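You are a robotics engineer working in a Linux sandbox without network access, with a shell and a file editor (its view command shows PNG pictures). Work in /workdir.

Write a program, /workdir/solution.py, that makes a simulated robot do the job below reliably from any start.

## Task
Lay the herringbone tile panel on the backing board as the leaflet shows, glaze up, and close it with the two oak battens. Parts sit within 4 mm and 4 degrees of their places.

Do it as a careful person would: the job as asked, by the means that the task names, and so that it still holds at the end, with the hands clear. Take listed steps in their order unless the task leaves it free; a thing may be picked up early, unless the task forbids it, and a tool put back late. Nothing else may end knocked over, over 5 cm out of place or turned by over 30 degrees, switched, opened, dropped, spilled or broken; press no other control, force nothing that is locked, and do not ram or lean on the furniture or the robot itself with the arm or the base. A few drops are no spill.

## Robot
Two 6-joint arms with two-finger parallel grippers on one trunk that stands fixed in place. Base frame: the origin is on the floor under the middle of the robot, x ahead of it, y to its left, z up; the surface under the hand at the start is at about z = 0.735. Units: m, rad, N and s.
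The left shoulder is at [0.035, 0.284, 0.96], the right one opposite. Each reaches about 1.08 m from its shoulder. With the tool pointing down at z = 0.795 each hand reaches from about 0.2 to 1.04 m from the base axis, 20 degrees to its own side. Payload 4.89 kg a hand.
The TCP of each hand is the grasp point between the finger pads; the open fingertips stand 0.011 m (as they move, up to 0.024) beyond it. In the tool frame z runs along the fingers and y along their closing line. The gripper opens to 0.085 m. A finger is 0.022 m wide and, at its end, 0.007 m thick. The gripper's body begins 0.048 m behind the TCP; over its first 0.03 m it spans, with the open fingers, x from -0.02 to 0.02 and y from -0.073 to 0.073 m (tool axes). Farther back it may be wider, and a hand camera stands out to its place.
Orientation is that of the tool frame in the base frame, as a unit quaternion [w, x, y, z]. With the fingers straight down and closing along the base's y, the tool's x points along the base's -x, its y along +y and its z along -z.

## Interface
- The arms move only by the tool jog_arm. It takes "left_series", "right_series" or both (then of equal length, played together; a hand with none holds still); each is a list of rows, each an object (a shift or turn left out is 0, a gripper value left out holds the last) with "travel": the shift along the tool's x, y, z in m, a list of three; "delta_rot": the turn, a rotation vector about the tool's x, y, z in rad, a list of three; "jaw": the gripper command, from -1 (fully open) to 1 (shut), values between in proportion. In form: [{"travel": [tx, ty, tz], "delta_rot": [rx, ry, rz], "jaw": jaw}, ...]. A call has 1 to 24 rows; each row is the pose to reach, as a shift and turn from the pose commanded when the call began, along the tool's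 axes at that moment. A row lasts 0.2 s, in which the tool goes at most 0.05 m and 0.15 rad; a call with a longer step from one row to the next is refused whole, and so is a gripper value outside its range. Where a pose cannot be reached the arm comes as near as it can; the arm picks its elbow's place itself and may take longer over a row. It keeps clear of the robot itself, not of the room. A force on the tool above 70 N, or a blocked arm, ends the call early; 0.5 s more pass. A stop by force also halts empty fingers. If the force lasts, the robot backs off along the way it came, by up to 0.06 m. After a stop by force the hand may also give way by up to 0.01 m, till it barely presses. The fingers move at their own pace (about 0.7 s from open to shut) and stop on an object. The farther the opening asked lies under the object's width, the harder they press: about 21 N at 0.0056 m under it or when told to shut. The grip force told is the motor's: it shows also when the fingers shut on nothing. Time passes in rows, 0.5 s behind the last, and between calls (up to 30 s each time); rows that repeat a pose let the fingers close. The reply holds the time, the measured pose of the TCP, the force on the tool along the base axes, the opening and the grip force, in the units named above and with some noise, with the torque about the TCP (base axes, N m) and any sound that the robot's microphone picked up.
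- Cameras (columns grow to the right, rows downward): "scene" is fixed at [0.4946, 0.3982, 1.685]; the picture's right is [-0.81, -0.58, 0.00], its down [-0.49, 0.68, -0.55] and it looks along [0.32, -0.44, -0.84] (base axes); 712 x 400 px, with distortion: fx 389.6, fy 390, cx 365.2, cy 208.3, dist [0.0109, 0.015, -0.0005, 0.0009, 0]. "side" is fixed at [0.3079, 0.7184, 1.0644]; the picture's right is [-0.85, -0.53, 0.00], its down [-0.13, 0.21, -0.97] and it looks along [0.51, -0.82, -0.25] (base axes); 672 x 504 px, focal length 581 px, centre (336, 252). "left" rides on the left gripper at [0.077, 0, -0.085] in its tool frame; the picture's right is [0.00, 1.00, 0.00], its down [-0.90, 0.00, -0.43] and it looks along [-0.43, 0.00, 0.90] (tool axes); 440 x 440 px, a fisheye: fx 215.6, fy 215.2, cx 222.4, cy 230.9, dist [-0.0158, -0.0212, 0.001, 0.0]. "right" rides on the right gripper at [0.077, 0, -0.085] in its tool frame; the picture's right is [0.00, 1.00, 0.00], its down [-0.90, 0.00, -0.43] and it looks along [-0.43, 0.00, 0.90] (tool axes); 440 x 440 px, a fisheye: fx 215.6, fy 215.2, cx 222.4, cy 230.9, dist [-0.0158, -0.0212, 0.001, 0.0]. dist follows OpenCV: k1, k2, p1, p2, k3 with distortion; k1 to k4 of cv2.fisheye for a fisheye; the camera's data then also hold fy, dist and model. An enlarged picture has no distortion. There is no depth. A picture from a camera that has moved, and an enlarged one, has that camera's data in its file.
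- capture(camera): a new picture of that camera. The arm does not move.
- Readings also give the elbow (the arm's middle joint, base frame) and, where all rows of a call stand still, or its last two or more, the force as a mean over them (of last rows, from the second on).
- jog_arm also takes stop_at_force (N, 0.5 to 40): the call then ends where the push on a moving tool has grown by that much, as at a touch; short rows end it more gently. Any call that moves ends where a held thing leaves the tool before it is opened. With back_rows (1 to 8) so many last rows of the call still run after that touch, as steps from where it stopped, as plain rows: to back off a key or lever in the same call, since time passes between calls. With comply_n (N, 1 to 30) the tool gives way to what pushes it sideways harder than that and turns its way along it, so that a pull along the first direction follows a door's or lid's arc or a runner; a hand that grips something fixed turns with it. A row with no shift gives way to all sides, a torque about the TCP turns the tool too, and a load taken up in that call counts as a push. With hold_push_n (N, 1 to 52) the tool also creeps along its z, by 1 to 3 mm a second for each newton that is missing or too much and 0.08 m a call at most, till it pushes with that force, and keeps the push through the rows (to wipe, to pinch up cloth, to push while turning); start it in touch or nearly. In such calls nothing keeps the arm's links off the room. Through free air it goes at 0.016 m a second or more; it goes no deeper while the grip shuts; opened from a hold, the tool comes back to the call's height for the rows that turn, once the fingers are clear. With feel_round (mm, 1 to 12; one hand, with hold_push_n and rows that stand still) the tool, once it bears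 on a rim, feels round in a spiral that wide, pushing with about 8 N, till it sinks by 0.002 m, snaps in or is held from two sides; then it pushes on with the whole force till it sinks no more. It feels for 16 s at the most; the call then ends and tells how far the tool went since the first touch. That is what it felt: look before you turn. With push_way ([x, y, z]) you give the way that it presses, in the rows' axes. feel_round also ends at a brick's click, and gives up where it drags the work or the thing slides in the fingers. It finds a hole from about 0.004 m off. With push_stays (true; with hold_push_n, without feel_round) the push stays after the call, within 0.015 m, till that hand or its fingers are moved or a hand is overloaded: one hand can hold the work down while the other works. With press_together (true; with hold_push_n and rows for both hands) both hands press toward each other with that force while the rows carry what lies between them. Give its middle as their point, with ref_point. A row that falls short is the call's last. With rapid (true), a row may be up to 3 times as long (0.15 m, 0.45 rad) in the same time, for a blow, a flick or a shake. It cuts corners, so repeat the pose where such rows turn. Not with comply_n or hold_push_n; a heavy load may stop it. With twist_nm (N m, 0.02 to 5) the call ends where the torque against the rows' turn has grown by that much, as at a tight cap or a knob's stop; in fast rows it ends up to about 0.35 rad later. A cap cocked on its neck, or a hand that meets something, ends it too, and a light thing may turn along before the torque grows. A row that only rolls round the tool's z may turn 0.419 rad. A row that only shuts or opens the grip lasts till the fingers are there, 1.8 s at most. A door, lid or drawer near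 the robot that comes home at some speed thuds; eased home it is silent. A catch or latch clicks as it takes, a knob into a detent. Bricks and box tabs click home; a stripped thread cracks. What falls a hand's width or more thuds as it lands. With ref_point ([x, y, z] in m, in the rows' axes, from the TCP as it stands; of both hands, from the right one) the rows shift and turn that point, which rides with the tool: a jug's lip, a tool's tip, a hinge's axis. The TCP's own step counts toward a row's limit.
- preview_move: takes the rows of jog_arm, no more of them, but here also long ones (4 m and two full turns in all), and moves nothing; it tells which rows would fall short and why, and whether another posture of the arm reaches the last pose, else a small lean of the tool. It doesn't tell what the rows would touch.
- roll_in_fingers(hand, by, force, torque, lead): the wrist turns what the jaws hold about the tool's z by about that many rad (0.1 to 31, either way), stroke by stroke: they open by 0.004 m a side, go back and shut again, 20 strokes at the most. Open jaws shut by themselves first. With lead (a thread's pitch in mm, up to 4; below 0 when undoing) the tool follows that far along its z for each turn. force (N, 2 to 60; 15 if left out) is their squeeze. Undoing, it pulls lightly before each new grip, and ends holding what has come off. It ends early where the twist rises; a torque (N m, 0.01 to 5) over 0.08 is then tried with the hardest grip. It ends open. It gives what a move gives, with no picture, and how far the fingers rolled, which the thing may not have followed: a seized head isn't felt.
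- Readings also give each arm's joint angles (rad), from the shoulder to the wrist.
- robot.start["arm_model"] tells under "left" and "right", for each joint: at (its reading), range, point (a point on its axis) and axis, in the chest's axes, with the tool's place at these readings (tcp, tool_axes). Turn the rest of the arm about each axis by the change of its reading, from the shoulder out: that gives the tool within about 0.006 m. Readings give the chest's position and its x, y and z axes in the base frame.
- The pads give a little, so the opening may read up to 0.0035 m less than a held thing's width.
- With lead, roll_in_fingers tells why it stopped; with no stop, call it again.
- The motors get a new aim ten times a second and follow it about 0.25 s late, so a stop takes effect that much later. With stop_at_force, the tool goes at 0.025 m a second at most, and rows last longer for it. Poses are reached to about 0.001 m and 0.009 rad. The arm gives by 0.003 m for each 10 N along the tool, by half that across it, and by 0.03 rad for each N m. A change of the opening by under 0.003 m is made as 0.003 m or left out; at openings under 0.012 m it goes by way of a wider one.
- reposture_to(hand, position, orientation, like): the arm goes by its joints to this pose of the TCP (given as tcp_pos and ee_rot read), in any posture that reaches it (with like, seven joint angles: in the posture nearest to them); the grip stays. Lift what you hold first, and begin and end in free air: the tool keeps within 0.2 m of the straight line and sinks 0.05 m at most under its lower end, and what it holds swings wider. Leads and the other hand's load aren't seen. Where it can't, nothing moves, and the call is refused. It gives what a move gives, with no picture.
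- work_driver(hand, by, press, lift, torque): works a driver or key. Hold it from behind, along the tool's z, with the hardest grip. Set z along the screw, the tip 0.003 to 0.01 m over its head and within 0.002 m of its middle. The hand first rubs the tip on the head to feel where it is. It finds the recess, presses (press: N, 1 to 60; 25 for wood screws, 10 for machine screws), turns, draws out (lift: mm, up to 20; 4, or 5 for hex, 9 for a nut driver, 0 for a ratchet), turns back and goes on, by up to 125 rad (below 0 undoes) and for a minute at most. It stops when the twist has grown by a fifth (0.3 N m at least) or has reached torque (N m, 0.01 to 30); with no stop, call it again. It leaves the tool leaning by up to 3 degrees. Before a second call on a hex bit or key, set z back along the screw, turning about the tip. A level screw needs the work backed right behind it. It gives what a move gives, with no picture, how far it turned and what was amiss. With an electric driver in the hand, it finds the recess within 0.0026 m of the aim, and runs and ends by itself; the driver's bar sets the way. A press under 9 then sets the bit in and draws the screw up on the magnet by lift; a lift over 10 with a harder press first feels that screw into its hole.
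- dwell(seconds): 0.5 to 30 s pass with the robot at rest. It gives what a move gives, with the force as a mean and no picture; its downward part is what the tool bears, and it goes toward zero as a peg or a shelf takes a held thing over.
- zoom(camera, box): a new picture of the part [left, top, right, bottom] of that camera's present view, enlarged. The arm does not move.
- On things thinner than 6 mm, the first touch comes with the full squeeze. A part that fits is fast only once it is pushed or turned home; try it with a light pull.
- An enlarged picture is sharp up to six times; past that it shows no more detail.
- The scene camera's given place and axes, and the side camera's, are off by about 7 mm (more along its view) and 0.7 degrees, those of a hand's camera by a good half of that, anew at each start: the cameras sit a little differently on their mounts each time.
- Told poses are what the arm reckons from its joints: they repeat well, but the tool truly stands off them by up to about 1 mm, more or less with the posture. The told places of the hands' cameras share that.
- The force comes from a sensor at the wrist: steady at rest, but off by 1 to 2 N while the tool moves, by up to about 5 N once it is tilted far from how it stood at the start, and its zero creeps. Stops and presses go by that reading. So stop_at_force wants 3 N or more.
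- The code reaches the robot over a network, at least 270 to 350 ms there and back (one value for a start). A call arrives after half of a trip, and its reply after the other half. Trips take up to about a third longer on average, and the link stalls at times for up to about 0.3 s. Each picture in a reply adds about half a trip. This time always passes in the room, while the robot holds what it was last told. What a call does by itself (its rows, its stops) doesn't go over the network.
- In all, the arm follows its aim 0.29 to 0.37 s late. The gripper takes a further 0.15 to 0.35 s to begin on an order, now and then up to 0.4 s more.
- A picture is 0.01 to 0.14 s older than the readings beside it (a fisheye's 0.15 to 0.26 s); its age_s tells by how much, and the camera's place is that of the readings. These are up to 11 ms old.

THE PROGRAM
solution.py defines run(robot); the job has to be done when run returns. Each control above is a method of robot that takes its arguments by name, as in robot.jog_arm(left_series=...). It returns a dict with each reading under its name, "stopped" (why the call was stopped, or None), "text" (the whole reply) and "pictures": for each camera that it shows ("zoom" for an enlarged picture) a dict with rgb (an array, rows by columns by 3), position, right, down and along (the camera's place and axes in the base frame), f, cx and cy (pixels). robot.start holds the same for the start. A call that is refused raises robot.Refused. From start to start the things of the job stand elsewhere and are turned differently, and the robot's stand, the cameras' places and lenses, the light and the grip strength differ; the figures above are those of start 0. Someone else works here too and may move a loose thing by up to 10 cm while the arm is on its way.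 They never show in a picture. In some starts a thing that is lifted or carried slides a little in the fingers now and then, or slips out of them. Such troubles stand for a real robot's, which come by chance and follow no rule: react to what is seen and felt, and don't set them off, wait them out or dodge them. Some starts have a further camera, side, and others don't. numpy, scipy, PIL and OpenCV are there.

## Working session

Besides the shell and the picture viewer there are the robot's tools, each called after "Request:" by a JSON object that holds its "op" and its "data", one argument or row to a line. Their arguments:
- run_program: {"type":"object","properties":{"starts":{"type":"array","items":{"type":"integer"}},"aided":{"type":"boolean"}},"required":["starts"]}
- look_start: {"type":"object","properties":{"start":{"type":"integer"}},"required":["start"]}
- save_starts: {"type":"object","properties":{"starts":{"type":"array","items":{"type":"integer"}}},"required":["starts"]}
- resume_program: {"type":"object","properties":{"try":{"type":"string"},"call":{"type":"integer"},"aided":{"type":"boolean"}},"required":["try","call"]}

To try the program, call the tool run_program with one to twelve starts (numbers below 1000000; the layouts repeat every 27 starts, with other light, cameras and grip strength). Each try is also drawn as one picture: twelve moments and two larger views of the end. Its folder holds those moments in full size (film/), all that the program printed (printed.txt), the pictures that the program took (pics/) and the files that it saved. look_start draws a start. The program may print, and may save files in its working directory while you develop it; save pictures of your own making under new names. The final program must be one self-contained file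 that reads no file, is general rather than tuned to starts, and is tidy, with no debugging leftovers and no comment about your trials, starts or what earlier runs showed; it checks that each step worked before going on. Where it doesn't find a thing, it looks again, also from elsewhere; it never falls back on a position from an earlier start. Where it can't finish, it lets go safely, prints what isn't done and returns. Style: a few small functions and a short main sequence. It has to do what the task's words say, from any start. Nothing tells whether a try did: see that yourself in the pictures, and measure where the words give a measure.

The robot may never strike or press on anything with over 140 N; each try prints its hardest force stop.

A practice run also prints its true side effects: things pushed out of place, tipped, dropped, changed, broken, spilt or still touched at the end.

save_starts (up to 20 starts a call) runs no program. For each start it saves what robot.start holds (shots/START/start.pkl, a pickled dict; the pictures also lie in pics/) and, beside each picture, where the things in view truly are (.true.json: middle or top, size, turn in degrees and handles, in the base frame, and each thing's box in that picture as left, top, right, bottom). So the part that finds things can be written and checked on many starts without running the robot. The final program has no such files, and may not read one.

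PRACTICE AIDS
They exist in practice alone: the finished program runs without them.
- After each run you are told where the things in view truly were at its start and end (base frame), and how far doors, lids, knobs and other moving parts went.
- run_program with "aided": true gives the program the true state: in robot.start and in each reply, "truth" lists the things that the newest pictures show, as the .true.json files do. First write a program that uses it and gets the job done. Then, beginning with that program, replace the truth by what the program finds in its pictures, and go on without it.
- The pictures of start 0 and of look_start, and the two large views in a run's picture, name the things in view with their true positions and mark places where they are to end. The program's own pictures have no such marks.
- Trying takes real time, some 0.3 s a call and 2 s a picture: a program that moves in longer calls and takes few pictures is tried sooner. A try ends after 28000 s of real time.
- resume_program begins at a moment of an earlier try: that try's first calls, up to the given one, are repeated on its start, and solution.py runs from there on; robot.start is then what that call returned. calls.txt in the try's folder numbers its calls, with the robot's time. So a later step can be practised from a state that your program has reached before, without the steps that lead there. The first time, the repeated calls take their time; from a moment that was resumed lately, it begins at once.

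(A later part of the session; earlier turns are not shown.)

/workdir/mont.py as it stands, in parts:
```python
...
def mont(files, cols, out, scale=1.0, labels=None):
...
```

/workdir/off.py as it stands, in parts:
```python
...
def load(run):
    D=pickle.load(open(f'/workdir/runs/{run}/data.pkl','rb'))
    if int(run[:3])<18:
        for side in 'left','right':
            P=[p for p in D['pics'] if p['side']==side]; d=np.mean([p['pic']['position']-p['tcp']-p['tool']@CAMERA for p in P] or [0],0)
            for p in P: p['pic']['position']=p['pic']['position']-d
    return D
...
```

Request:
{"op": "run_program", "data": {
  "starts": [134,135,136,137,138,139,140,141,142,143,144,145]
}}

```text
start 134: the program ran to its end; ended at 1436 s after 646 calls; force stops 0; side effects: none; picture: runs/020_start134/film.png
truly, at the start (base frame, m): long cream tile middle [0.671, 0.07, 0.744], turned 2.0 degrees; long cream tile middle [0.684, -0.368, 0.744], turned 0.0 degrees; long cream tile middle [0.663, 0.14, 0.744], turned -1.0 degrees; long green tile middle [0.671, -0.446, 0.744], turned 12.0 degrees; long green tile middle [0.722, 0.21, 0.744], turned -8.0 degrees; long green tile middle [0.667, -0.514, 0.744], turned 0.0 degrees; long green tile middle [0.837, 0.069, 0.744], turned -3.0 degrees; short cream tile middle [0.826, -0.36, 0.744], turned 2.0 degrees; short cream tile middle [0.904, 0.133, 0.744], turned -2.0 degrees; short green tile middle [0.803, -0.428, 0.744], turned -2.0 degrees; short green tile middle [0.877, 0.194, 0.744], turned 175.0 degrees; square cream tile middle [0.78, -0.51, 0.744], turned -104.0 degrees; square cream tile middle [1.034, -0.364, 0.744], turned 18.0 degrees; square cream tile middle [0.956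, -0.42, 0.744], turned -80.0 degrees; square cream tile middle [1.002, 0.102, 0.744], turned -131.0 degrees; square green tile middle [0.89, -0.432, 0.744], turned 141.0 degrees
truly, at the end (base frame, m): long cream tile middle [0.851, -0.144, 0.758], turned 0.0 degrees; long cream tile middle [0.891, -0.183, 0.758], turned 0.0 degrees; long cream tile middle [0.811, -0.104, 0.758], turned 0.0 degrees; long green tile middle [0.891, -0.064, 0.758], turned 90.0 degrees; long green tile middle [0.812, -0.224, 0.758], turned 91.0 degrees; long green tile middle [0.931, -0.104, 0.758], turned -90.0 degrees; long green tile middle [0.772, -0.184, 0.758], turned -89.0 degrees; short cream tile middle [0.792, -0.064, 0.758], turned 0.0 degrees; short cream tile middle [0.911, -0.223, 0.758], turned 0.0 degrees; short green tile middle [0.852, -0.044, 0.758], turned -90.0 degrees; short green tile middle [0.851, -0.244, 0.758], turned 91.0 degrees; square cream tile middle [0.931, -0.024, 0.758], turned -90.0 degrees; square cream tile middle [0.772, -0.264, 0.758], turned 0.0 degrees; square cream tile middle [0.772, -0.024, 0.758], turned -90.0 degrees; square cream tile middle [0.931, -0.263, 0.758], turned 0.0 degrees; square green tile middle [0.812, -0.024, 0.758], turned 180.0 degrees
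Looking again, as the part slipped out of the fingers.

start 135: the program ran to its end; ended at 1226 s after 575 calls; force stops 0; side effects: none; picture: runs/020_start135/film.png
truly, at the start (base frame, m): long cream tile middle [0.819, 0.122, 0.744], turned 1.0 degrees; long cream tile middle [0.661, -0.32, 0.744], turned 0.0 degrees; long cream tile middle [0.678, 0.196, 0.744], turned 4.0 degrees; long green tile middle [0.697, -0.387, 0.744], turned -5.0 degrees; long green tile middle [0.683, 0.267, 0.744], turned -3.0 degrees; long green tile middle [0.665, -0.494, 0.744], turned 21.0 degrees; long green tile middle [0.982, 0.219, 0.744], turned -69.0 degrees; short cream tile middle [0.822, -0.303, 0.744], turned 1.0 degrees; short cream tile middle [0.633, 0.108, 0.744], turned -81.0 degrees; short green tile middle [0.825, -0.418, 0.744], turned -10.0 degrees; short green tile middle [0.819, 0.256, 0.744], turned -23.0 degrees; square cream tile middle [1.086, -0.371, 0.744], turned -100.0 degrees; square cream tile middle [0.926, -0.433, 0.744], turned -105.0 degrees; square cream tile middle [0.898, -0.338, 0.744], turned -94.0 degrees; square cream tile middle [0.878, 0.184, 0.744], turned 4.0 degrees; square green tile middle [0.976, -0.343, 0.744], turned 71.0 degrees
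truly, at the end (base frame, m): long cream tile middle [0.891, -0.133, 0.758], turned 0.0 degrees; long cream tile middle [0.811, -0.054, 0.758], turned 0.0 degrees; long cream tile middle [0.851, -0.094, 0.758], turned 0.0 degrees; long green tile middle [0.891, -0.014, 0.758], turned -90.0 degrees; long green tile middle [0.812, -0.175, 0.758], turned -90.0 degrees; long green tile middle [0.931, -0.054, 0.758], turned 90.0 degrees; long green tile middle [0.772, -0.134, 0.758], turned -90.0 degrees; short cream tile middle [0.911, -0.174, 0.758], turned 0.0 degrees; short cream tile middle [0.792, -0.014, 0.758], turned 0.0 degrees; short green tile middle [0.852, -0.193, 0.758], turned -90.0 degrees; short green tile middle [0.852, 0.006, 0.758], turned -90.0 degrees; square cream tile middle [0.771, -0.214, 0.758], turned -90.0 degrees; square cream tile middle [0.931, -0.213, 0.758], turned -180.0 degrees; square cream tile middle [0.771, 0.026, 0.758], turned -90.0 degrees; square cream tile middle [0.931, 0.026, 0.758], turned 90.0 degrees; square green tile middle [0.892, -0.214, 0.758], turned 0.0 degrees
Looking again, as the fingers did not find the part's top.

start 136: the program ran to its end; ended at 1413 s after 646 calls; force stops 0; side effects: none; picture: runs/020_start136/film.png
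truly, at the start (base frame, m): long cream tile middle [0.686, 0.275, 0.744], turned -6.0 degrees; long cream tile middle [0.634, -0.106, 0.744], turned -87.0 degrees; long cream tile middle [0.669, 0.347, 0.744], turned 2.0 degrees; long green tile middle [0.686, -0.225, 0.744], turned -1.0 degrees; long green tile middle [0.692, 0.414, 0.744], turned 3.0 degrees; long green tile middle [0.688, -0.326, 0.744], turned -77.0 degrees; long green tile middle [0.839, 0.273, 0.744], turned -6.0 degrees; short cream tile middle [0.872, -0.159, 0.744], turned -7.0 degrees; short cream tile middle [0.801, 0.34, 0.744], turned -4.0 degrees; short green tile middle [0.985, -0.212, 0.744], turned 85.0 degrees; short green tile middle [0.829, 0.412, 0.744], turned -1.0 degrees; square cream tile middle [0.833, -0.297, 0.744], turned 17.0 degrees; square cream tile middle [0.922, -0.228, 0.744], turned -98.0 degrees; square cream tile middle [0.739, -0.163, 0.744], turned -70.0 degrees; square cream tile middle [1.081, 0.272, 0.744], turned -153.0 degrees; square green tile middle [0.937, -0.299, 0.744], turned 14.0 degrees
truly, at the end (base frame, m): long cream tile middle [0.891, 0.017, 0.758], turned 0.0 degrees; long cream tile middle [0.811, 0.097, 0.758], turned 0.0 degrees; long cream tile middle [0.851, 0.057, 0.758], turned 0.0 degrees; long green tile middle [0.931, 0.097, 0.758], turned -90.0 degrees; long green tile middle [0.891, 0.136, 0.758], turned 90.0 degrees; long green tile middle [0.812, -0.024, 0.758], turned -90.0 degrees; long green tile middle [0.771, 0.016, 0.758], turned -89.0 degrees; short cream tile middle [0.911, -0.024, 0.758], turned 0.0 degrees; short cream tile middle [0.792, 0.136, 0.758], turned 0.0 degrees; short green tile middle [0.851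, -0.044, 0.758], turned 90.0 degrees; short green tile middle [0.851, 0.156, 0.758], turned -90.0 degrees; square cream tile middle [0.772, 0.176, 0.758], turned 90.0 degrees; square cream tile middle [0.931, -0.064, 0.758], turned -180.0 degrees; square cream tile middle [0.931, 0.176, 0.758], turned -90.0 degrees; square cream tile middle [0.771, -0.064, 0.758], turned -90.0 degrees; square green tile middle [0.891, -0.063, 0.758], turned 90.0 degrees
Looking again, as the part slipped out of the fingers.
Looking again, as the fingers did not get the part.
Looking again, as the part slipped out of the fingers.
Looking again, as the tile or the board is not where it should be.

start 137: the program ran to its end; ended at 1437 s after 661 calls; force stops 0; side effects: none; picture: runs/020_start137/film.png
truly, at the start (base frame, m): long cream tile middle [0.737, 0.175, 0.744], turned -1.0 degrees; long cream tile middle [0.66, -0.256, 0.744], turned 0.0 degrees; long cream tile middle [0.66, 0.243, 0.744], turned 6.0 degrees; long green tile middle [0.664, -0.354, 0.744], turned -7.0 degrees; long green tile middle [0.692, 0.313, 0.744], turned -4.0 degrees; long green tile middle [0.724, -0.446, 0.744], turned -167.0 degrees; long green tile middle [0.911, 0.156, 0.744], turned 3.0 degrees; short cream tile middle [1.049, -0.312, 0.744], turned 94.0 degrees; short cream tile middle [0.878, 0.249, 0.744], turned -29.0 degrees; short green tile middle [0.813, -0.339, 0.744], turned -11.0 degrees; short green tile middle [0.91, 0.326, 0.744], turned 3.0 degrees; square cream tile middle [0.867, -0.449, 0.744], turned 20.0 degrees; square cream tile middle [0.961, -0.261, 0.744], turned -104.0 degrees; square cream tile middle [0.769, -0.266, 0.744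], turned -89.0 degrees; square cream tile middle [1.075, 0.274, 0.744], turned -32.0 degrees; square green tile middle [0.983, -0.329, 0.744], turned 5.0 degrees
truly, at the end (base frame, m): long cream tile middle [0.891, -0.083, 0.758], turned 0.0 degrees; long cream tile middle [0.851, -0.044, 0.758], turned 0.0 degrees; long cream tile middle [0.811, -0.004, 0.758], turned 0.0 degrees; long green tile middle [0.931, -0.004, 0.758], turned -90.0 degrees; long green tile middle [0.891, 0.036, 0.758], turned -90.0 degrees; long green tile middle [0.812, -0.125, 0.758], turned -90.0 degrees; long green tile middle [0.771, -0.083, 0.758], turned 91.0 degrees; short cream tile middle [0.911, -0.123, 0.758], turned 0.0 degrees; short cream tile middle [0.791, 0.036, 0.758], turned 0.0 degrees; short green tile middle [0.852, 0.056, 0.758], turned -90.0 degrees; short green tile middle [0.852, -0.143, 0.758], turned 91.0 degrees; square cream tile middle [0.771, 0.076, 0.758], turned 0.0 degrees; square cream tile middle [0.931, -0.164, 0.758], turned -180.0 degrees; square cream tile middle [0.931, 0.076, 0.758], turned 0.0 degrees; square cream tile middle [0.771, -0.164, 0.758], turned -90.0 degrees; square green tile middle [0.811, 0.076, 0.758], turned 0.0 degrees

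start 138: the program ran to its end; ended at 1317 s after 586 calls; force stops 0; side effects: none; picture: runs/020_start138/film.png
truly, at the start (base frame, m): long cream tile middle [0.68, 0.117, 0.744], turned -4.0 degrees; long cream tile middle [0.689, -0.316, 0.744], turned -3.0 degrees; long cream tile middle [0.645, 0.193, 0.744], turned -174.0 degrees; long green tile middle [0.702, -0.384, 0.744], turned 2.0 degrees; long green tile middle [0.69, 0.269, 0.744], turned 7.0 degrees; long green tile middle [0.699, -0.464, 0.744], turned -4.0 degrees; long green tile middle [0.862, 0.113, 0.744], turned -168.0 degrees; short cream tile middle [0.84, -0.315, 0.744], turned -8.0 degrees; short cream tile middle [0.796, 0.195, 0.744], turned 10.0 degrees; short green tile middle [0.845, -0.395, 0.744], turned 17.0 degrees; short green tile middle [0.834, 0.261, 0.744], turned -3.0 degrees; square cream tile middle [0.804, -0.469, 0.744], turned -112.0 degrees; square cream tile middle [1.021, -0.407, 0.744], turned 2.0 degrees; square cream tile middle [0.943, -0.421, 0.744], turned -33.0 degrees; square cream tile middle [0.975, 0.186, 0.744], turned -147.0 degrees; square green tile middle [0.937, -0.332, 0.744], turned -47.0 degrees
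truly, at the end (base frame, m): long cream tile middle [0.851, -0.093, 0.758], turned 0.0 degrees; long cream tile middle [0.891, -0.133, 0.758], turned 0.0 degrees; long cream tile middle [0.811, -0.054, 0.758], turned 180.0 degrees; long green tile middle [0.892, -0.014, 0.758], turned 90.0 degrees; long green tile middle [0.812, -0.173, 0.758], turned 91.0 degrees; long green tile middle [0.931, -0.054, 0.758], turned -90.0 degrees; long green tile middle [0.772, -0.135, 0.758], turned -90.0 degrees; short cream tile middle [0.911, -0.173, 0.758], turned 0.0 degrees; short cream tile middle [0.792, -0.014, 0.758], turned 0.0 degrees; short green tile middle [0.852, -0.194, 0.758], turned 91.0 degrees; short green tile middle [0.852, 0.006, 0.758], turned -90.0 degrees; square cream tile middle [0.931, 0.026, 0.758], turned 180.0 degrees; square cream tile middle [0.771, -0.214, 0.758], turned 0.0 degrees; square cream tile middle [0.773, 0.026, 0.758], turned 0.0 degrees; square cream tile middle [0.931, -0.213, 0.758], turned 90.0 degrees; square green tile middle [0.891, -0.213, 0.758], turned 0.0 degrees

start 139: the program ran to its end; ended at 1224 s after 575 calls; force stops 0; side effects: none; picture: runs/020_start139/film.png
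truly, at the start (base frame, m): long cream tile middle [0.733, 0.174, 0.744], turned -8.0 degrees; long cream tile middle [0.706, -0.263, 0.744], turned 3.0 degrees; long cream tile middle [0.692, 0.24, 0.744], turned 0.0 degrees; long green tile middle [0.667, -0.336, 0.744], turned 1.0 degrees; long green tile middle [0.689, 0.305, 0.744], turned 4.0 degrees; long green tile middle [0.671, -0.446, 0.744], turned -42.0 degrees; long green tile middle [0.938, 0.17, 0.744], turned -17.0 degrees; short cream tile middle [0.798, -0.388, 0.744], turned -91.0 degrees; short cream tile middle [0.816, 0.243, 0.744], turned 1.0 degrees; short green tile middle [0.991, -0.328, 0.744], turned 136.0 degrees; short green tile middle [0.825, 0.312, 0.744], turned -3.0 degrees; square cream tile middle [0.888, -0.42, 0.744], turned 95.0 degrees; square cream tile middle [0.878, -0.337, 0.744], turned -89.0 degrees; square cream tile middle [0.809, -0.302, 0.744], turned -166.0 degrees; square cream tile middle [0.918, 0.258, 0.744], turned 101.0 degrees; square green tile middle [0.881, -0.256, 0.744], turned -91.0 degrees
truly, at the end (base frame, m): long cream tile middle [0.891, -0.084, 0.758], turned 0.0 degrees; long cream tile middle [0.851, -0.044, 0.758], turned 0.0 degrees; long cream tile middle [0.811, -0.004, 0.758], turned 0.0 degrees; long green tile middle [0.931, -0.004, 0.758], turned 90.0 degrees; long green tile middle [0.891, 0.036, 0.758], turned 90.0 degrees; long green tile middle [0.812, -0.124, 0.758], turned -90.0 degrees; long green tile middle [0.771, -0.084, 0.758], turned -91.0 degrees; short cream tile middle [0.791, 0.036, 0.758], turned -180.0 degrees; short cream tile middle [0.911, -0.124, 0.758], turned 0.0 degrees; short green tile middle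 [0.852, -0.144, 0.758], turned 91.0 degrees; short green tile middle [0.851, 0.056, 0.758], turned -90.0 degrees; square cream tile middle [0.771, -0.164, 0.758], turned 90.0 degrees; square cream tile middle [0.931, -0.164, 0.758], turned 0.0 degrees; square cream tile middle [0.771, 0.076, 0.758], turned -180.0 degrees; square cream tile middle [0.931, 0.076, 0.758], turned -180.0 degrees; square green tile middle [0.812, 0.076, 0.758], turned -90.0 degrees
Looking again, as the fingers did not get the part.

start 140: the program ran to its end; ended at 1266 s after 596 calls; force stops 0; side effects: none; picture: runs/020_start140/film.png
truly, at the start (base frame, m): long cream tile middle [0.676, 0.174, 0.744], turned -5.0 degrees; long cream tile middle [0.752, -0.256, 0.744], turned -15.0 degrees; long cream tile middle [0.694, 0.247, 0.744], turned -5.0 degrees; long green tile middle [0.727, -0.328, 0.744], turned -1.0 degrees; long green tile middle [0.66, 0.312, 0.744], turned -5.0 degrees; long green tile middle [0.657, -0.425, 0.744], turned -96.0 degrees; long green tile middle [0.848, 0.168, 0.744], turned 0.0 degrees; short cream tile middle [0.849, -0.369, 0.744], turned -1.0 degrees; short cream tile middle [0.963, 0.277, 0.744], turned 73.0 degrees; short green tile middle [0.883, -0.262, 0.744], turned 16.0 degrees; short green tile middle [0.868, 0.307, 0.744], turned 0.0 degrees; square cream tile middle [0.813, -0.43, 0.744], turned 171.0 degrees; square cream tile middle [0.891, -0.448, 0.744], turned 135.0 degrees; square cream tile middle [0.988, -0.401, 0.744], turned -174.0 degrees; square cream tile middle [0.808, 0.248, 0.744], turned -179.0 degrees; square green tile middle [0.736, -0.432, 0.744], turned 178.0 degrees
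truly, at the end (base frame, m): long cream tile middle [0.81, -0.003, 0.758], turned 0.0 degrees; long cream tile middle [0.85, -0.044, 0.758], turned 0.0 degrees; long cream tile middle [0.891, -0.083, 0.758], turned 0.0 degrees; long green tile middle [0.812, -0.124, 0.758], turned -89.0 degrees; long green tile middle [0.891, 0.036, 0.758], turned -90.0 degrees; long green tile middle [0.931, -0.004, 0.758], turned -90.0 degrees; long green tile middle [0.771, -0.084, 0.758], turned -90.0 degrees; short cream tile middle [0.792, 0.036, 0.758], turned 0.0 degrees; short cream tile middle [0.911, -0.124, 0.758], turned 0.0 degrees; short green tile middle [0.851, -0.144, 0.758], turned 91.0 degrees; short green tile middle [0.852, 0.056, 0.758], turned 90.0 degrees; square cream tile middle [0.772, 0.076, 0.758], turned 180.0 degrees; square cream tile middle [0.931, -0.164, 0.758], turned -180.0 degrees; square cream tile middle [0.772, -0.164, 0.758], turned 180.0 degrees; square cream tile middle [0.931, 0.076, 0.758], turned -90.0 degrees; square green tile middle [0.811, 0.076, 0.758], turned 180.0 degrees
Looking again, as the fingers met something.

start 141: the program ran to its end; ended at 1394 s after 615 calls; force stops 0; side effects: none; picture: runs/020_start141/film.png
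truly, at the start (base frame, m): long cream tile middle [0.68, 0.168, 0.744], turned -5.0 degrees; long cream tile middle [0.704, -0.263, 0.744], turned 3.0 degrees; long cream tile middle [0.676, 0.235, 0.744], turned 3.0 degrees; long green tile middle [0.666, -0.332, 0.744], turned -7.0 degrees; long green tile middle [0.695, 0.316, 0.744], turned 10.0 degrees; long green tile middle [0.669, -0.424, 0.744], turned -2.0 degrees; long green tile middle [0.839, 0.168, 0.744], turned 0.0 degrees; short cream tile middle [0.819, -0.258, 0.744], turned 0.0 degrees; short cream tile middle [0.859, 0.233, 0.744], turned 175.0 degrees; short green tile middle [0.831, -0.317, 0.744], turned 5.0 degrees; short green tile middle [0.981, 0.192, 0.744], turned -76.0 degrees; square cream tile middle [0.806, -0.382, 0.744], turned -94.0 degrees; square cream tile middle [0.883, -0.4, 0.744], turned -103.0 degrees; square cream tile middle [1.017, -0.334, 0.744], turned 130.0 degrees; square cream tile middle [1.067, 0.284, 0.744], turned 71.0 degrees; square green tile middle [0.938, -0.27, 0.744], turned -39.0 degrees
truly, at the end (base frame, m): long cream tile middle [0.851, -0.043, 0.758], turned 0.0 degrees; long cream tile middle [0.891, -0.083, 0.758], turned 0.0 degrees; long cream tile middle [0.811, -0.004, 0.758], turned 0.0 degrees; long green tile middle [0.931, -0.004, 0.758], turned -90.0 degrees; long green tile middle [0.892, 0.036, 0.758], turned 90.0 degrees; long green tile middle [0.811, -0.124, 0.758], turned -90.0 degrees; long green tile middle [0.771, -0.084, 0.758], turned -89.0 degrees; short cream tile middle [0.792, 0.036, 0.758], turned 0.0 degrees; short cream tile middle [0.911, -0.123, 0.758], turned -180.0 degrees; short green tile middle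 [0.852, 0.056, 0.758], turned 90.0 degrees; short green tile middle [0.851, -0.143, 0.758], turned -90.0 degrees; square cream tile middle [0.931, 0.076, 0.758], turned 180.0 degrees; square cream tile middle [0.772, 0.076, 0.758], turned -90.0 degrees; square cream tile middle [0.931, -0.164, 0.758], turned 180.0 degrees; square cream tile middle [0.772, -0.165, 0.758], turned 90.0 degrees; square green tile middle [0.891, -0.164, 0.758], turned -90.0 degrees
Looking again, as the fingers did not get the part.

start 142: the program ran to its end; ended at 1451 s after 673 calls; force stops 0; side effects: none; picture: runs/020_start142/film.png
truly, at the start (base frame, m): long cream tile middle [0.67, 0.263, 0.744], turned -1.0 degrees; long cream tile middle [0.662, -0.163, 0.744], turned 11.0 degrees; long cream tile middle [0.687, 0.344, 0.744], turned 176.0 degrees; long green tile middle [0.921, -0.211, 0.744], turned -78.0 degrees; long green tile middle [0.758, 0.413, 0.744], turned 8.0 degrees; long green tile middle [0.638, -0.283, 0.744], turned -111.0 degrees; long green tile middle [0.839, 0.268, 0.744], turned 0.0 degrees; short cream tile middle [0.819, -0.158, 0.744], turned 0.0 degrees; short cream tile middle [0.807, 0.326, 0.744], turned -4.0 degrees; short green tile middle [0.62, -0.08, 0.744], turned 178.0 degrees; short green tile middle [0.867, 0.416, 0.744], turned 81.0 degrees; square cream tile middle [0.825, -0.34, 0.744], turned -117.0 degrees; square cream tile middle [0.936, -0.338, 0.744], turned -34.0 degrees; square cream tile middle [0.825, -0.265, 0.744], turned -147.0 degrees; square cream tile middle [1.074, 0.375, 0.744], turned 150.0 degrees; square green tile middle [0.748, -0.24, 0.744], turned -23.0 degrees
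truly, at the end (base frame, m): long cream tile middle [0.85, 0.057, 0.758], turned 0.0 degrees; long cream tile middle [0.81, 0.097, 0.758], turned 0.0 degrees; long cream tile middle [0.891, 0.017, 0.758], turned -180.0 degrees; long green tile middle [0.77, 0.017, 0.758], turned -90.0 degrees; long green tile middle [0.931, 0.097, 0.758], turned 90.0 degrees; long green tile middle [0.812, -0.024, 0.758], turned -90.0 degrees; long green tile middle [0.891, 0.136, 0.758], turned -90.0 degrees; short cream tile middle [0.911, -0.022, 0.758], turned 0.0 degrees; short cream tile middle [0.792, 0.137, 0.758], turned 0.0 degrees; short green tile middle [0.851, 0.156, 0.758], turned 90.0 degrees; short green tile middle [0.852, -0.044, 0.758], turned 91.0 degrees; square cream tile middle [0.772, 0.176, 0.758], turned -90.0 degrees; square cream tile middle [0.931, -0.063, 0.758], turned -90.0 degrees; square cream tile middle [0.931, 0.176, 0.758], turned -180.0 degrees; square cream tile middle [0.771, -0.063, 0.758], turned -180.0 degrees; square green tile middle [0.812, 0.176, 0.758], turned 0.0 degrees
Looking again, as the part is not where it was.

start 143: the program ran to its end; ended at 1327 s after 618 calls; force stops 0; side effects: none; picture: runs/020_start143/film.png
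truly, at the start (base frame, m): long cream tile middle [0.677, 0.069, 0.744], turned 0.0 degrees; long cream tile middle [0.733, -0.354, 0.744], turned -11.0 degrees; long cream tile middle [0.702, 0.134, 0.744], turned 4.0 degrees; long green tile middle [0.724, -0.432, 0.744], turned 0.0 degrees; long green tile middle [0.659, 0.226, 0.744], turned 1.0 degrees; long green tile middle [0.614, -0.55, 0.744], turned -110.0 degrees; long green tile middle [0.817, 0.064, 0.744], turned 0.0 degrees; short cream tile middle [0.872, -0.552, 0.744], turned -108.0 degrees; short cream tile middle [0.838, 0.14, 0.744], turned -17.0 degrees; short green tile middle [0.978, -0.463, 0.744], turned 111.0 degrees; short green tile middle [0.844, 0.216, 0.744], turned -3.0 degrees; square cream tile middle [0.789, -0.506, 0.744], turned 19.0 degrees; square cream tile middle [0.62, -0.307, 0.744], turned -29.0 degrees; square cream tile middle [1.02, -0.346, 0.744], turned -156.0 degrees; square cream tile middle [1.003, 0.068, 0.744], turned 52.0 degrees; square green tile middle [0.875, -0.373, 0.744], turned -53.0 degrees
truly, at the end (base frame, m): long cream tile middle [0.811, -0.103, 0.758], turned 0.0 degrees; long cream tile middle [0.891, -0.184, 0.758], turned 0.0 degrees; long cream tile middle [0.851, -0.144, 0.758], turned 0.0 degrees; long green tile middle [0.812, -0.225, 0.758], turned -90.0 degrees; long green tile middle [0.891, -0.064, 0.758], turned 90.0 degrees; long green tile middle [0.931, -0.104, 0.758], turned -90.0 degrees; long green tile middle [0.772, -0.184, 0.758], turned -90.0 degrees; short cream tile middle [0.911, -0.223, 0.758], turned -180.0 degrees; short cream tile middle [0.791, -0.064, 0.758], turned 0.0 degrees; short green tile middle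 [0.852, -0.244, 0.758], turned 91.0 degrees; short green tile middle [0.851, -0.044, 0.758], turned -90.0 degrees; square cream tile middle [0.772, -0.024, 0.758], turned 0.0 degrees; square cream tile middle [0.931, -0.024, 0.758], turned 0.0 degrees; square cream tile middle [0.772, -0.264, 0.758], turned 180.0 degrees; square cream tile middle [0.931, -0.263, 0.758], turned 0.0 degrees; square green tile middle [0.812, -0.024, 0.758], turned -90.0 degrees
Looking again, as the part slipped out of the fingers.

start 144: the program ran to its end; ended at 1266 s after 591 calls; force stops 0; side effects: none; picture: runs/020_start144/film.png
truly, at the start (base frame, m): long cream tile middle [0.663, 0.167, 0.744], turned -5.0 degrees; long cream tile middle [0.698, -0.262, 0.744], turned 3.0 degrees; long cream tile middle [0.682, 0.243, 0.744], turned -5.0 degrees; long green tile middle [0.69, -0.327, 0.744], turned 0.0 degrees; long green tile middle [0.672, 0.315, 0.744], turned 0.0 degrees; long green tile middle [0.669, -0.443, 0.744], turned -96.0 degrees; long green tile middle [0.837, 0.191, 0.744], turned 13.0 degrees; short cream tile middle [0.811, -0.356, 0.744], turned -139.0 degrees; short cream tile middle [0.994, 0.227, 0.744], turned 87.0 degrees; short green tile middle [0.984, -0.28, 0.744], turned -64.0 degrees; short green tile middle [0.803, 0.293, 0.744], turned 172.0 degrees; square cream tile middle [0.975, -0.367, 0.744], turned 104.0 degrees; square cream tile middle [0.898, -0.375, 0.744], turned -64.0 degrees; square cream tile middle [0.814, -0.271, 0.744], turned 9.0 degrees; square cream tile middle [0.896, 0.279, 0.744], turned -134.0 degrees; square green tile middle [0.864, -0.442, 0.744], turned 81.0 degrees
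truly, at the end (base frame, m): long cream tile middle [0.811, -0.003, 0.758], turned 0.0 degrees; long cream tile middle [0.851, -0.043, 0.758], turned 0.0 degrees; long cream tile middle [0.891, -0.083, 0.758], turned 0.0 degrees; long green tile middle [0.811, -0.124, 0.758], turned -90.0 degrees; long green tile middle [0.891, 0.036, 0.758], turned -90.0 degrees; long green tile middle [0.931, -0.004, 0.758], turned -90.0 degrees; long green tile middle [0.771, -0.084, 0.758], turned 90.0 degrees; short cream tile middle [0.792, 0.036, 0.758], turned 180.0 degrees; short cream tile middle [0.911, -0.123, 0.758], turned -180.0 degrees; short green tile middle [0.85, -0.144, 0.758], turned -90.0 degrees; short green tile middle [0.852, 0.056, 0.758], turned 90.0 degrees; square cream tile middle [0.771, -0.164, 0.758], turned 90.0 degrees; square cream tile middle [0.931, -0.164, 0.758], turned 0.0 degrees; square cream tile middle [0.772, 0.076, 0.758], turned 0.0 degrees; square cream tile middle [0.931, 0.076, 0.758], turned 180.0 degrees; square green tile middle [0.812, 0.076, 0.758], turned 90.0 degrees

start 145: the program ran to its end; ended at 1325 s after 625 calls; force stops 0; side effects: none; picture: runs/020_start145/film.png
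truly, at the start (base frame, m): long cream tile middle [0.715, 0.112, 0.744], turned 5.0 degrees; long cream tile middle [0.691, -0.297, 0.744], turned -5.0 degrees; long cream tile middle [0.675, 0.191, 0.744], turned -170.0 degrees; long green tile middle [0.688, -0.368, 0.744], turned 4.0 degrees; long green tile middle [0.682, 0.262, 0.744], turned 1.0 degrees; long green tile middle [0.718, -0.474, 0.744], turned 132.0 degrees; long green tile middle [0.882, 0.132, 0.744], turned 0.0 degrees; short cream tile middle [0.813, -0.306, 0.744], turned 5.0 degrees; short cream tile middle [1.011, 0.227, 0.744], turned 166.0 degrees; short green tile middle [0.886, -0.405, 0.744], turned 3.0 degrees; short green tile middle [0.829, 0.229, 0.744], turned -78.0 degrees; square cream tile middle [0.974, -0.336, 0.744], turned 146.0 degrees; square cream tile middle [1.054, -0.32, 0.744], turned 127.0 degrees; square cream tile middle [0.895, -0.329, 0.744], turned -8.0 degrees; square cream tile middle [0.999, 0.13, 0.744], turned 87.0 degrees; square green tile middle [0.866, -0.498, 0.744], turned 38.0 degrees
truly, at the end (base frame, m): long cream tile middle [0.891, -0.133, 0.758], turned 0.0 degrees; long cream tile middle [0.851, -0.094, 0.758], turned 0.0 degrees; long cream tile middle [0.811, -0.054, 0.758], turned 180.0 degrees; long green tile middle [0.931, -0.053, 0.758], turned 90.0 degrees; long green tile middle [0.812, -0.175, 0.758], turned 90.0 degrees; long green tile middle [0.892, -0.014, 0.758], turned 90.0 degrees; long green tile middle [0.772, -0.134, 0.758], turned -90.0 degrees; short cream tile middle [0.792, -0.014, 0.758], turned 0.0 degrees; short cream tile middle [0.911, -0.174, 0.758], turned -180.0 degrees; short green tile middle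 [0.851, -0.194, 0.758], turned 90.0 degrees; short green tile middle [0.852, 0.006, 0.758], turned -90.0 degrees; square cream tile middle [0.772, 0.026, 0.758], turned 180.0 degrees; square cream tile middle [0.931, -0.213, 0.758], turned -180.0 degrees; square cream tile middle [0.931, 0.026, 0.758], turned 0.0 degrees; square cream tile middle [0.771, -0.214, 0.758], turned 0.0 degrees; square green tile middle [0.812, 0.026, 0.758], turned 0.0 degrees
```

```bash
cd /workdir; md5sum solution.py; ls runs/020_start134; ls runs/020_start134/pics | tail -5; ls runs/020_start134/film; tail -8 runs/020_start134/calls.txt | cut -c1-200; cat mont.py; for d in runs/020_start*; do echo $d $(grep -c 'Not done' $d/printed.txt) $(ls $d/pics/*.png | tail -1); done
```

```text
fe812dd00393f6aa8ea92553b1cc7418  solution.py
calls.txt
film
film.png
pics
printed.txt
solution.py
684_right.png
698_right.json
698_right.png
700_right.json
700_right.png
00_0s.png
01_37s.png
02_91s.png
03_184s.png
04_256s.png
05_365s.png
06_453s.png
07_626s.png
08_861s.png
09_1063s.png
10_1248s.png
11_1436s.png
639 1421.1 s jog_arm
640 1424.7 s jog_arm
641 1425.9 s jog_arm
642 1429.4 s jog_arm
643 1429.7 s capture
644 1431.7 s jog_arm
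645 1432.1 s capture
646 1436.3 s jog_arm
import sys, cv2, numpy as np
def mont(files, cols, out, scale=1.0, labels=None):
    ims=[cv2.imread(f) if isinstance(f,str) else f for f in files]
    h=max(i.shape[0] for i in ims if i is not None); w=max(i.shape[1] for i in ims if i is not None)
    rows=(len(ims)+cols-1)//cols
    M=np.zeros((rows*h,cols*w,3),np.uint8)
    for k,i in enumerate(ims):
        if i is None: continue
        if i.ndim==2: i=cv2.cvtColor(i,cv2.COLOR_GRAY2BGR)
        i=i.copy()
        if labels: cv2.putText(i,str(labels[k]),(5,20),0,0.6,(0,255,255),2)
        M[k//cols*h:k//cols*h+i.shape[0],k%cols*w:k%cols*w+i.shape[1]]=i
    if scale!=1: M=cv2.resize(M,None,fx=scale,fy=scale,interpolation=cv2.INTER_AREA if scale<1 else cv2.INTER_CUBIC)
    cv2.imwrite(out,M)
def scatter(x,y,c,title='',W=700,H=520):
    x,y=np.array(x,float),np.array(y,float); im=np.full((H,W,3),255,np.uint8)
    fx=lambda v:int(50+(v-x.min())/(np.ptp(x)+1e-9)*(W-70)); fy=lambda v:int(H-30-(v-y.min())/(np.ptp(y)+1e-9)*(H-60))
    for v in np.linspace(x.min(),x.max(),8): cv2.line(im,(fx(v),20),(fx(v),H-25),(225,)*3); cv2.putText(im,'%.2f'%v,(fx(v)-18,H-8),0,.42,(0,0,0))
    for v in np.linspace(y.min(),y.max(),8): cv2.line(im,(45,fy(v)),(W,fy(v)),(225,)*3); cv2.putText(im,'%.2f'%v,(0,fy(v)+4),0,.42,(0,0,0))
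    for a,b,k in zip(x,y,c): cv2.circle(im,(fx(a),fy(b)),2,k,-1)
    cv2.putText(im,title,(60,14),0,.5,(0,0,0)); return im
runs/020_start134 0 runs/020_start134/pics/700_right.png
runs/020_start135 0 runs/020_start135/pics/627_right.png
runs/020_start136 0 runs/020_start136/pics/699_right.png
runs/020_start137 0 runs/020_start137/pics/716_right.png
runs/020_start138 0 runs/020_start138/pics/639_right.png
runs/020_start139 0 runs/020_start139/pics/627_right.png
runs/020_start140 0 runs/020_start140/pics/649_right.png
runs/020_start141 0 runs/020_start141/pics/669_right.png
runs/020_start142 0 runs/020_start142/pics/728_right.png
runs/020_start143 0 runs/020_start143/pics/671_right.png
runs/020_start144 0 runs/020_start144/pics/643_right.png
runs/020_start145 0 runs/020_start145/pics/678_right.png
```

```bash
cd /workdir; cat > ends2.py <<'E'
import sys, glob, json, cv2, numpy as np
from mont import mont
run=sys.argv[1]; ims=[]; labels=[]
for d in sorted(glob.glob(f'runs/{run}_start*')):
    fs=sorted(f for f in glob.glob(d+'/pics/*.png') if 'right' in f or 'left' in f)
    best=None
    for f in fs[-3:]:
        j=json.load(open(f[:-4]+'.json'))
        if abs(j['right'][0])<0.1: best=(f,j)
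    f,j=best or (fs[-1],json.load(open(fs[-1][:-4]+'.json')))
    im=cv2.imread(f)
    ims.append(im); labels.append(d.split('start')[1])
mont(ims[:6],3,f'v/ends_{run}_a.png',1.25,labels[:6]); mont(ims[6:],3,f'v/ends_{run}_b.png',1.25,labels[6:])
E
python ends2.py 020; cat runs/020_start134/pics/700_right.json
```

```text
{"position": [0.7839, -0.1116, 1.0028], "right": [-0.4791, 0.8778, -0.0011], "down": [0.7918, 0.4327, 0.4311], "along": [0.3788, 0.2056, -0.9023], "f": 215.6, "cx": 222.4, "cy": 230.9, "fy": 215.2, "dist": [-0.0158, -0.0212, 0.001, 0.0], "model": "fisheye", "age_s": 0.221}
```

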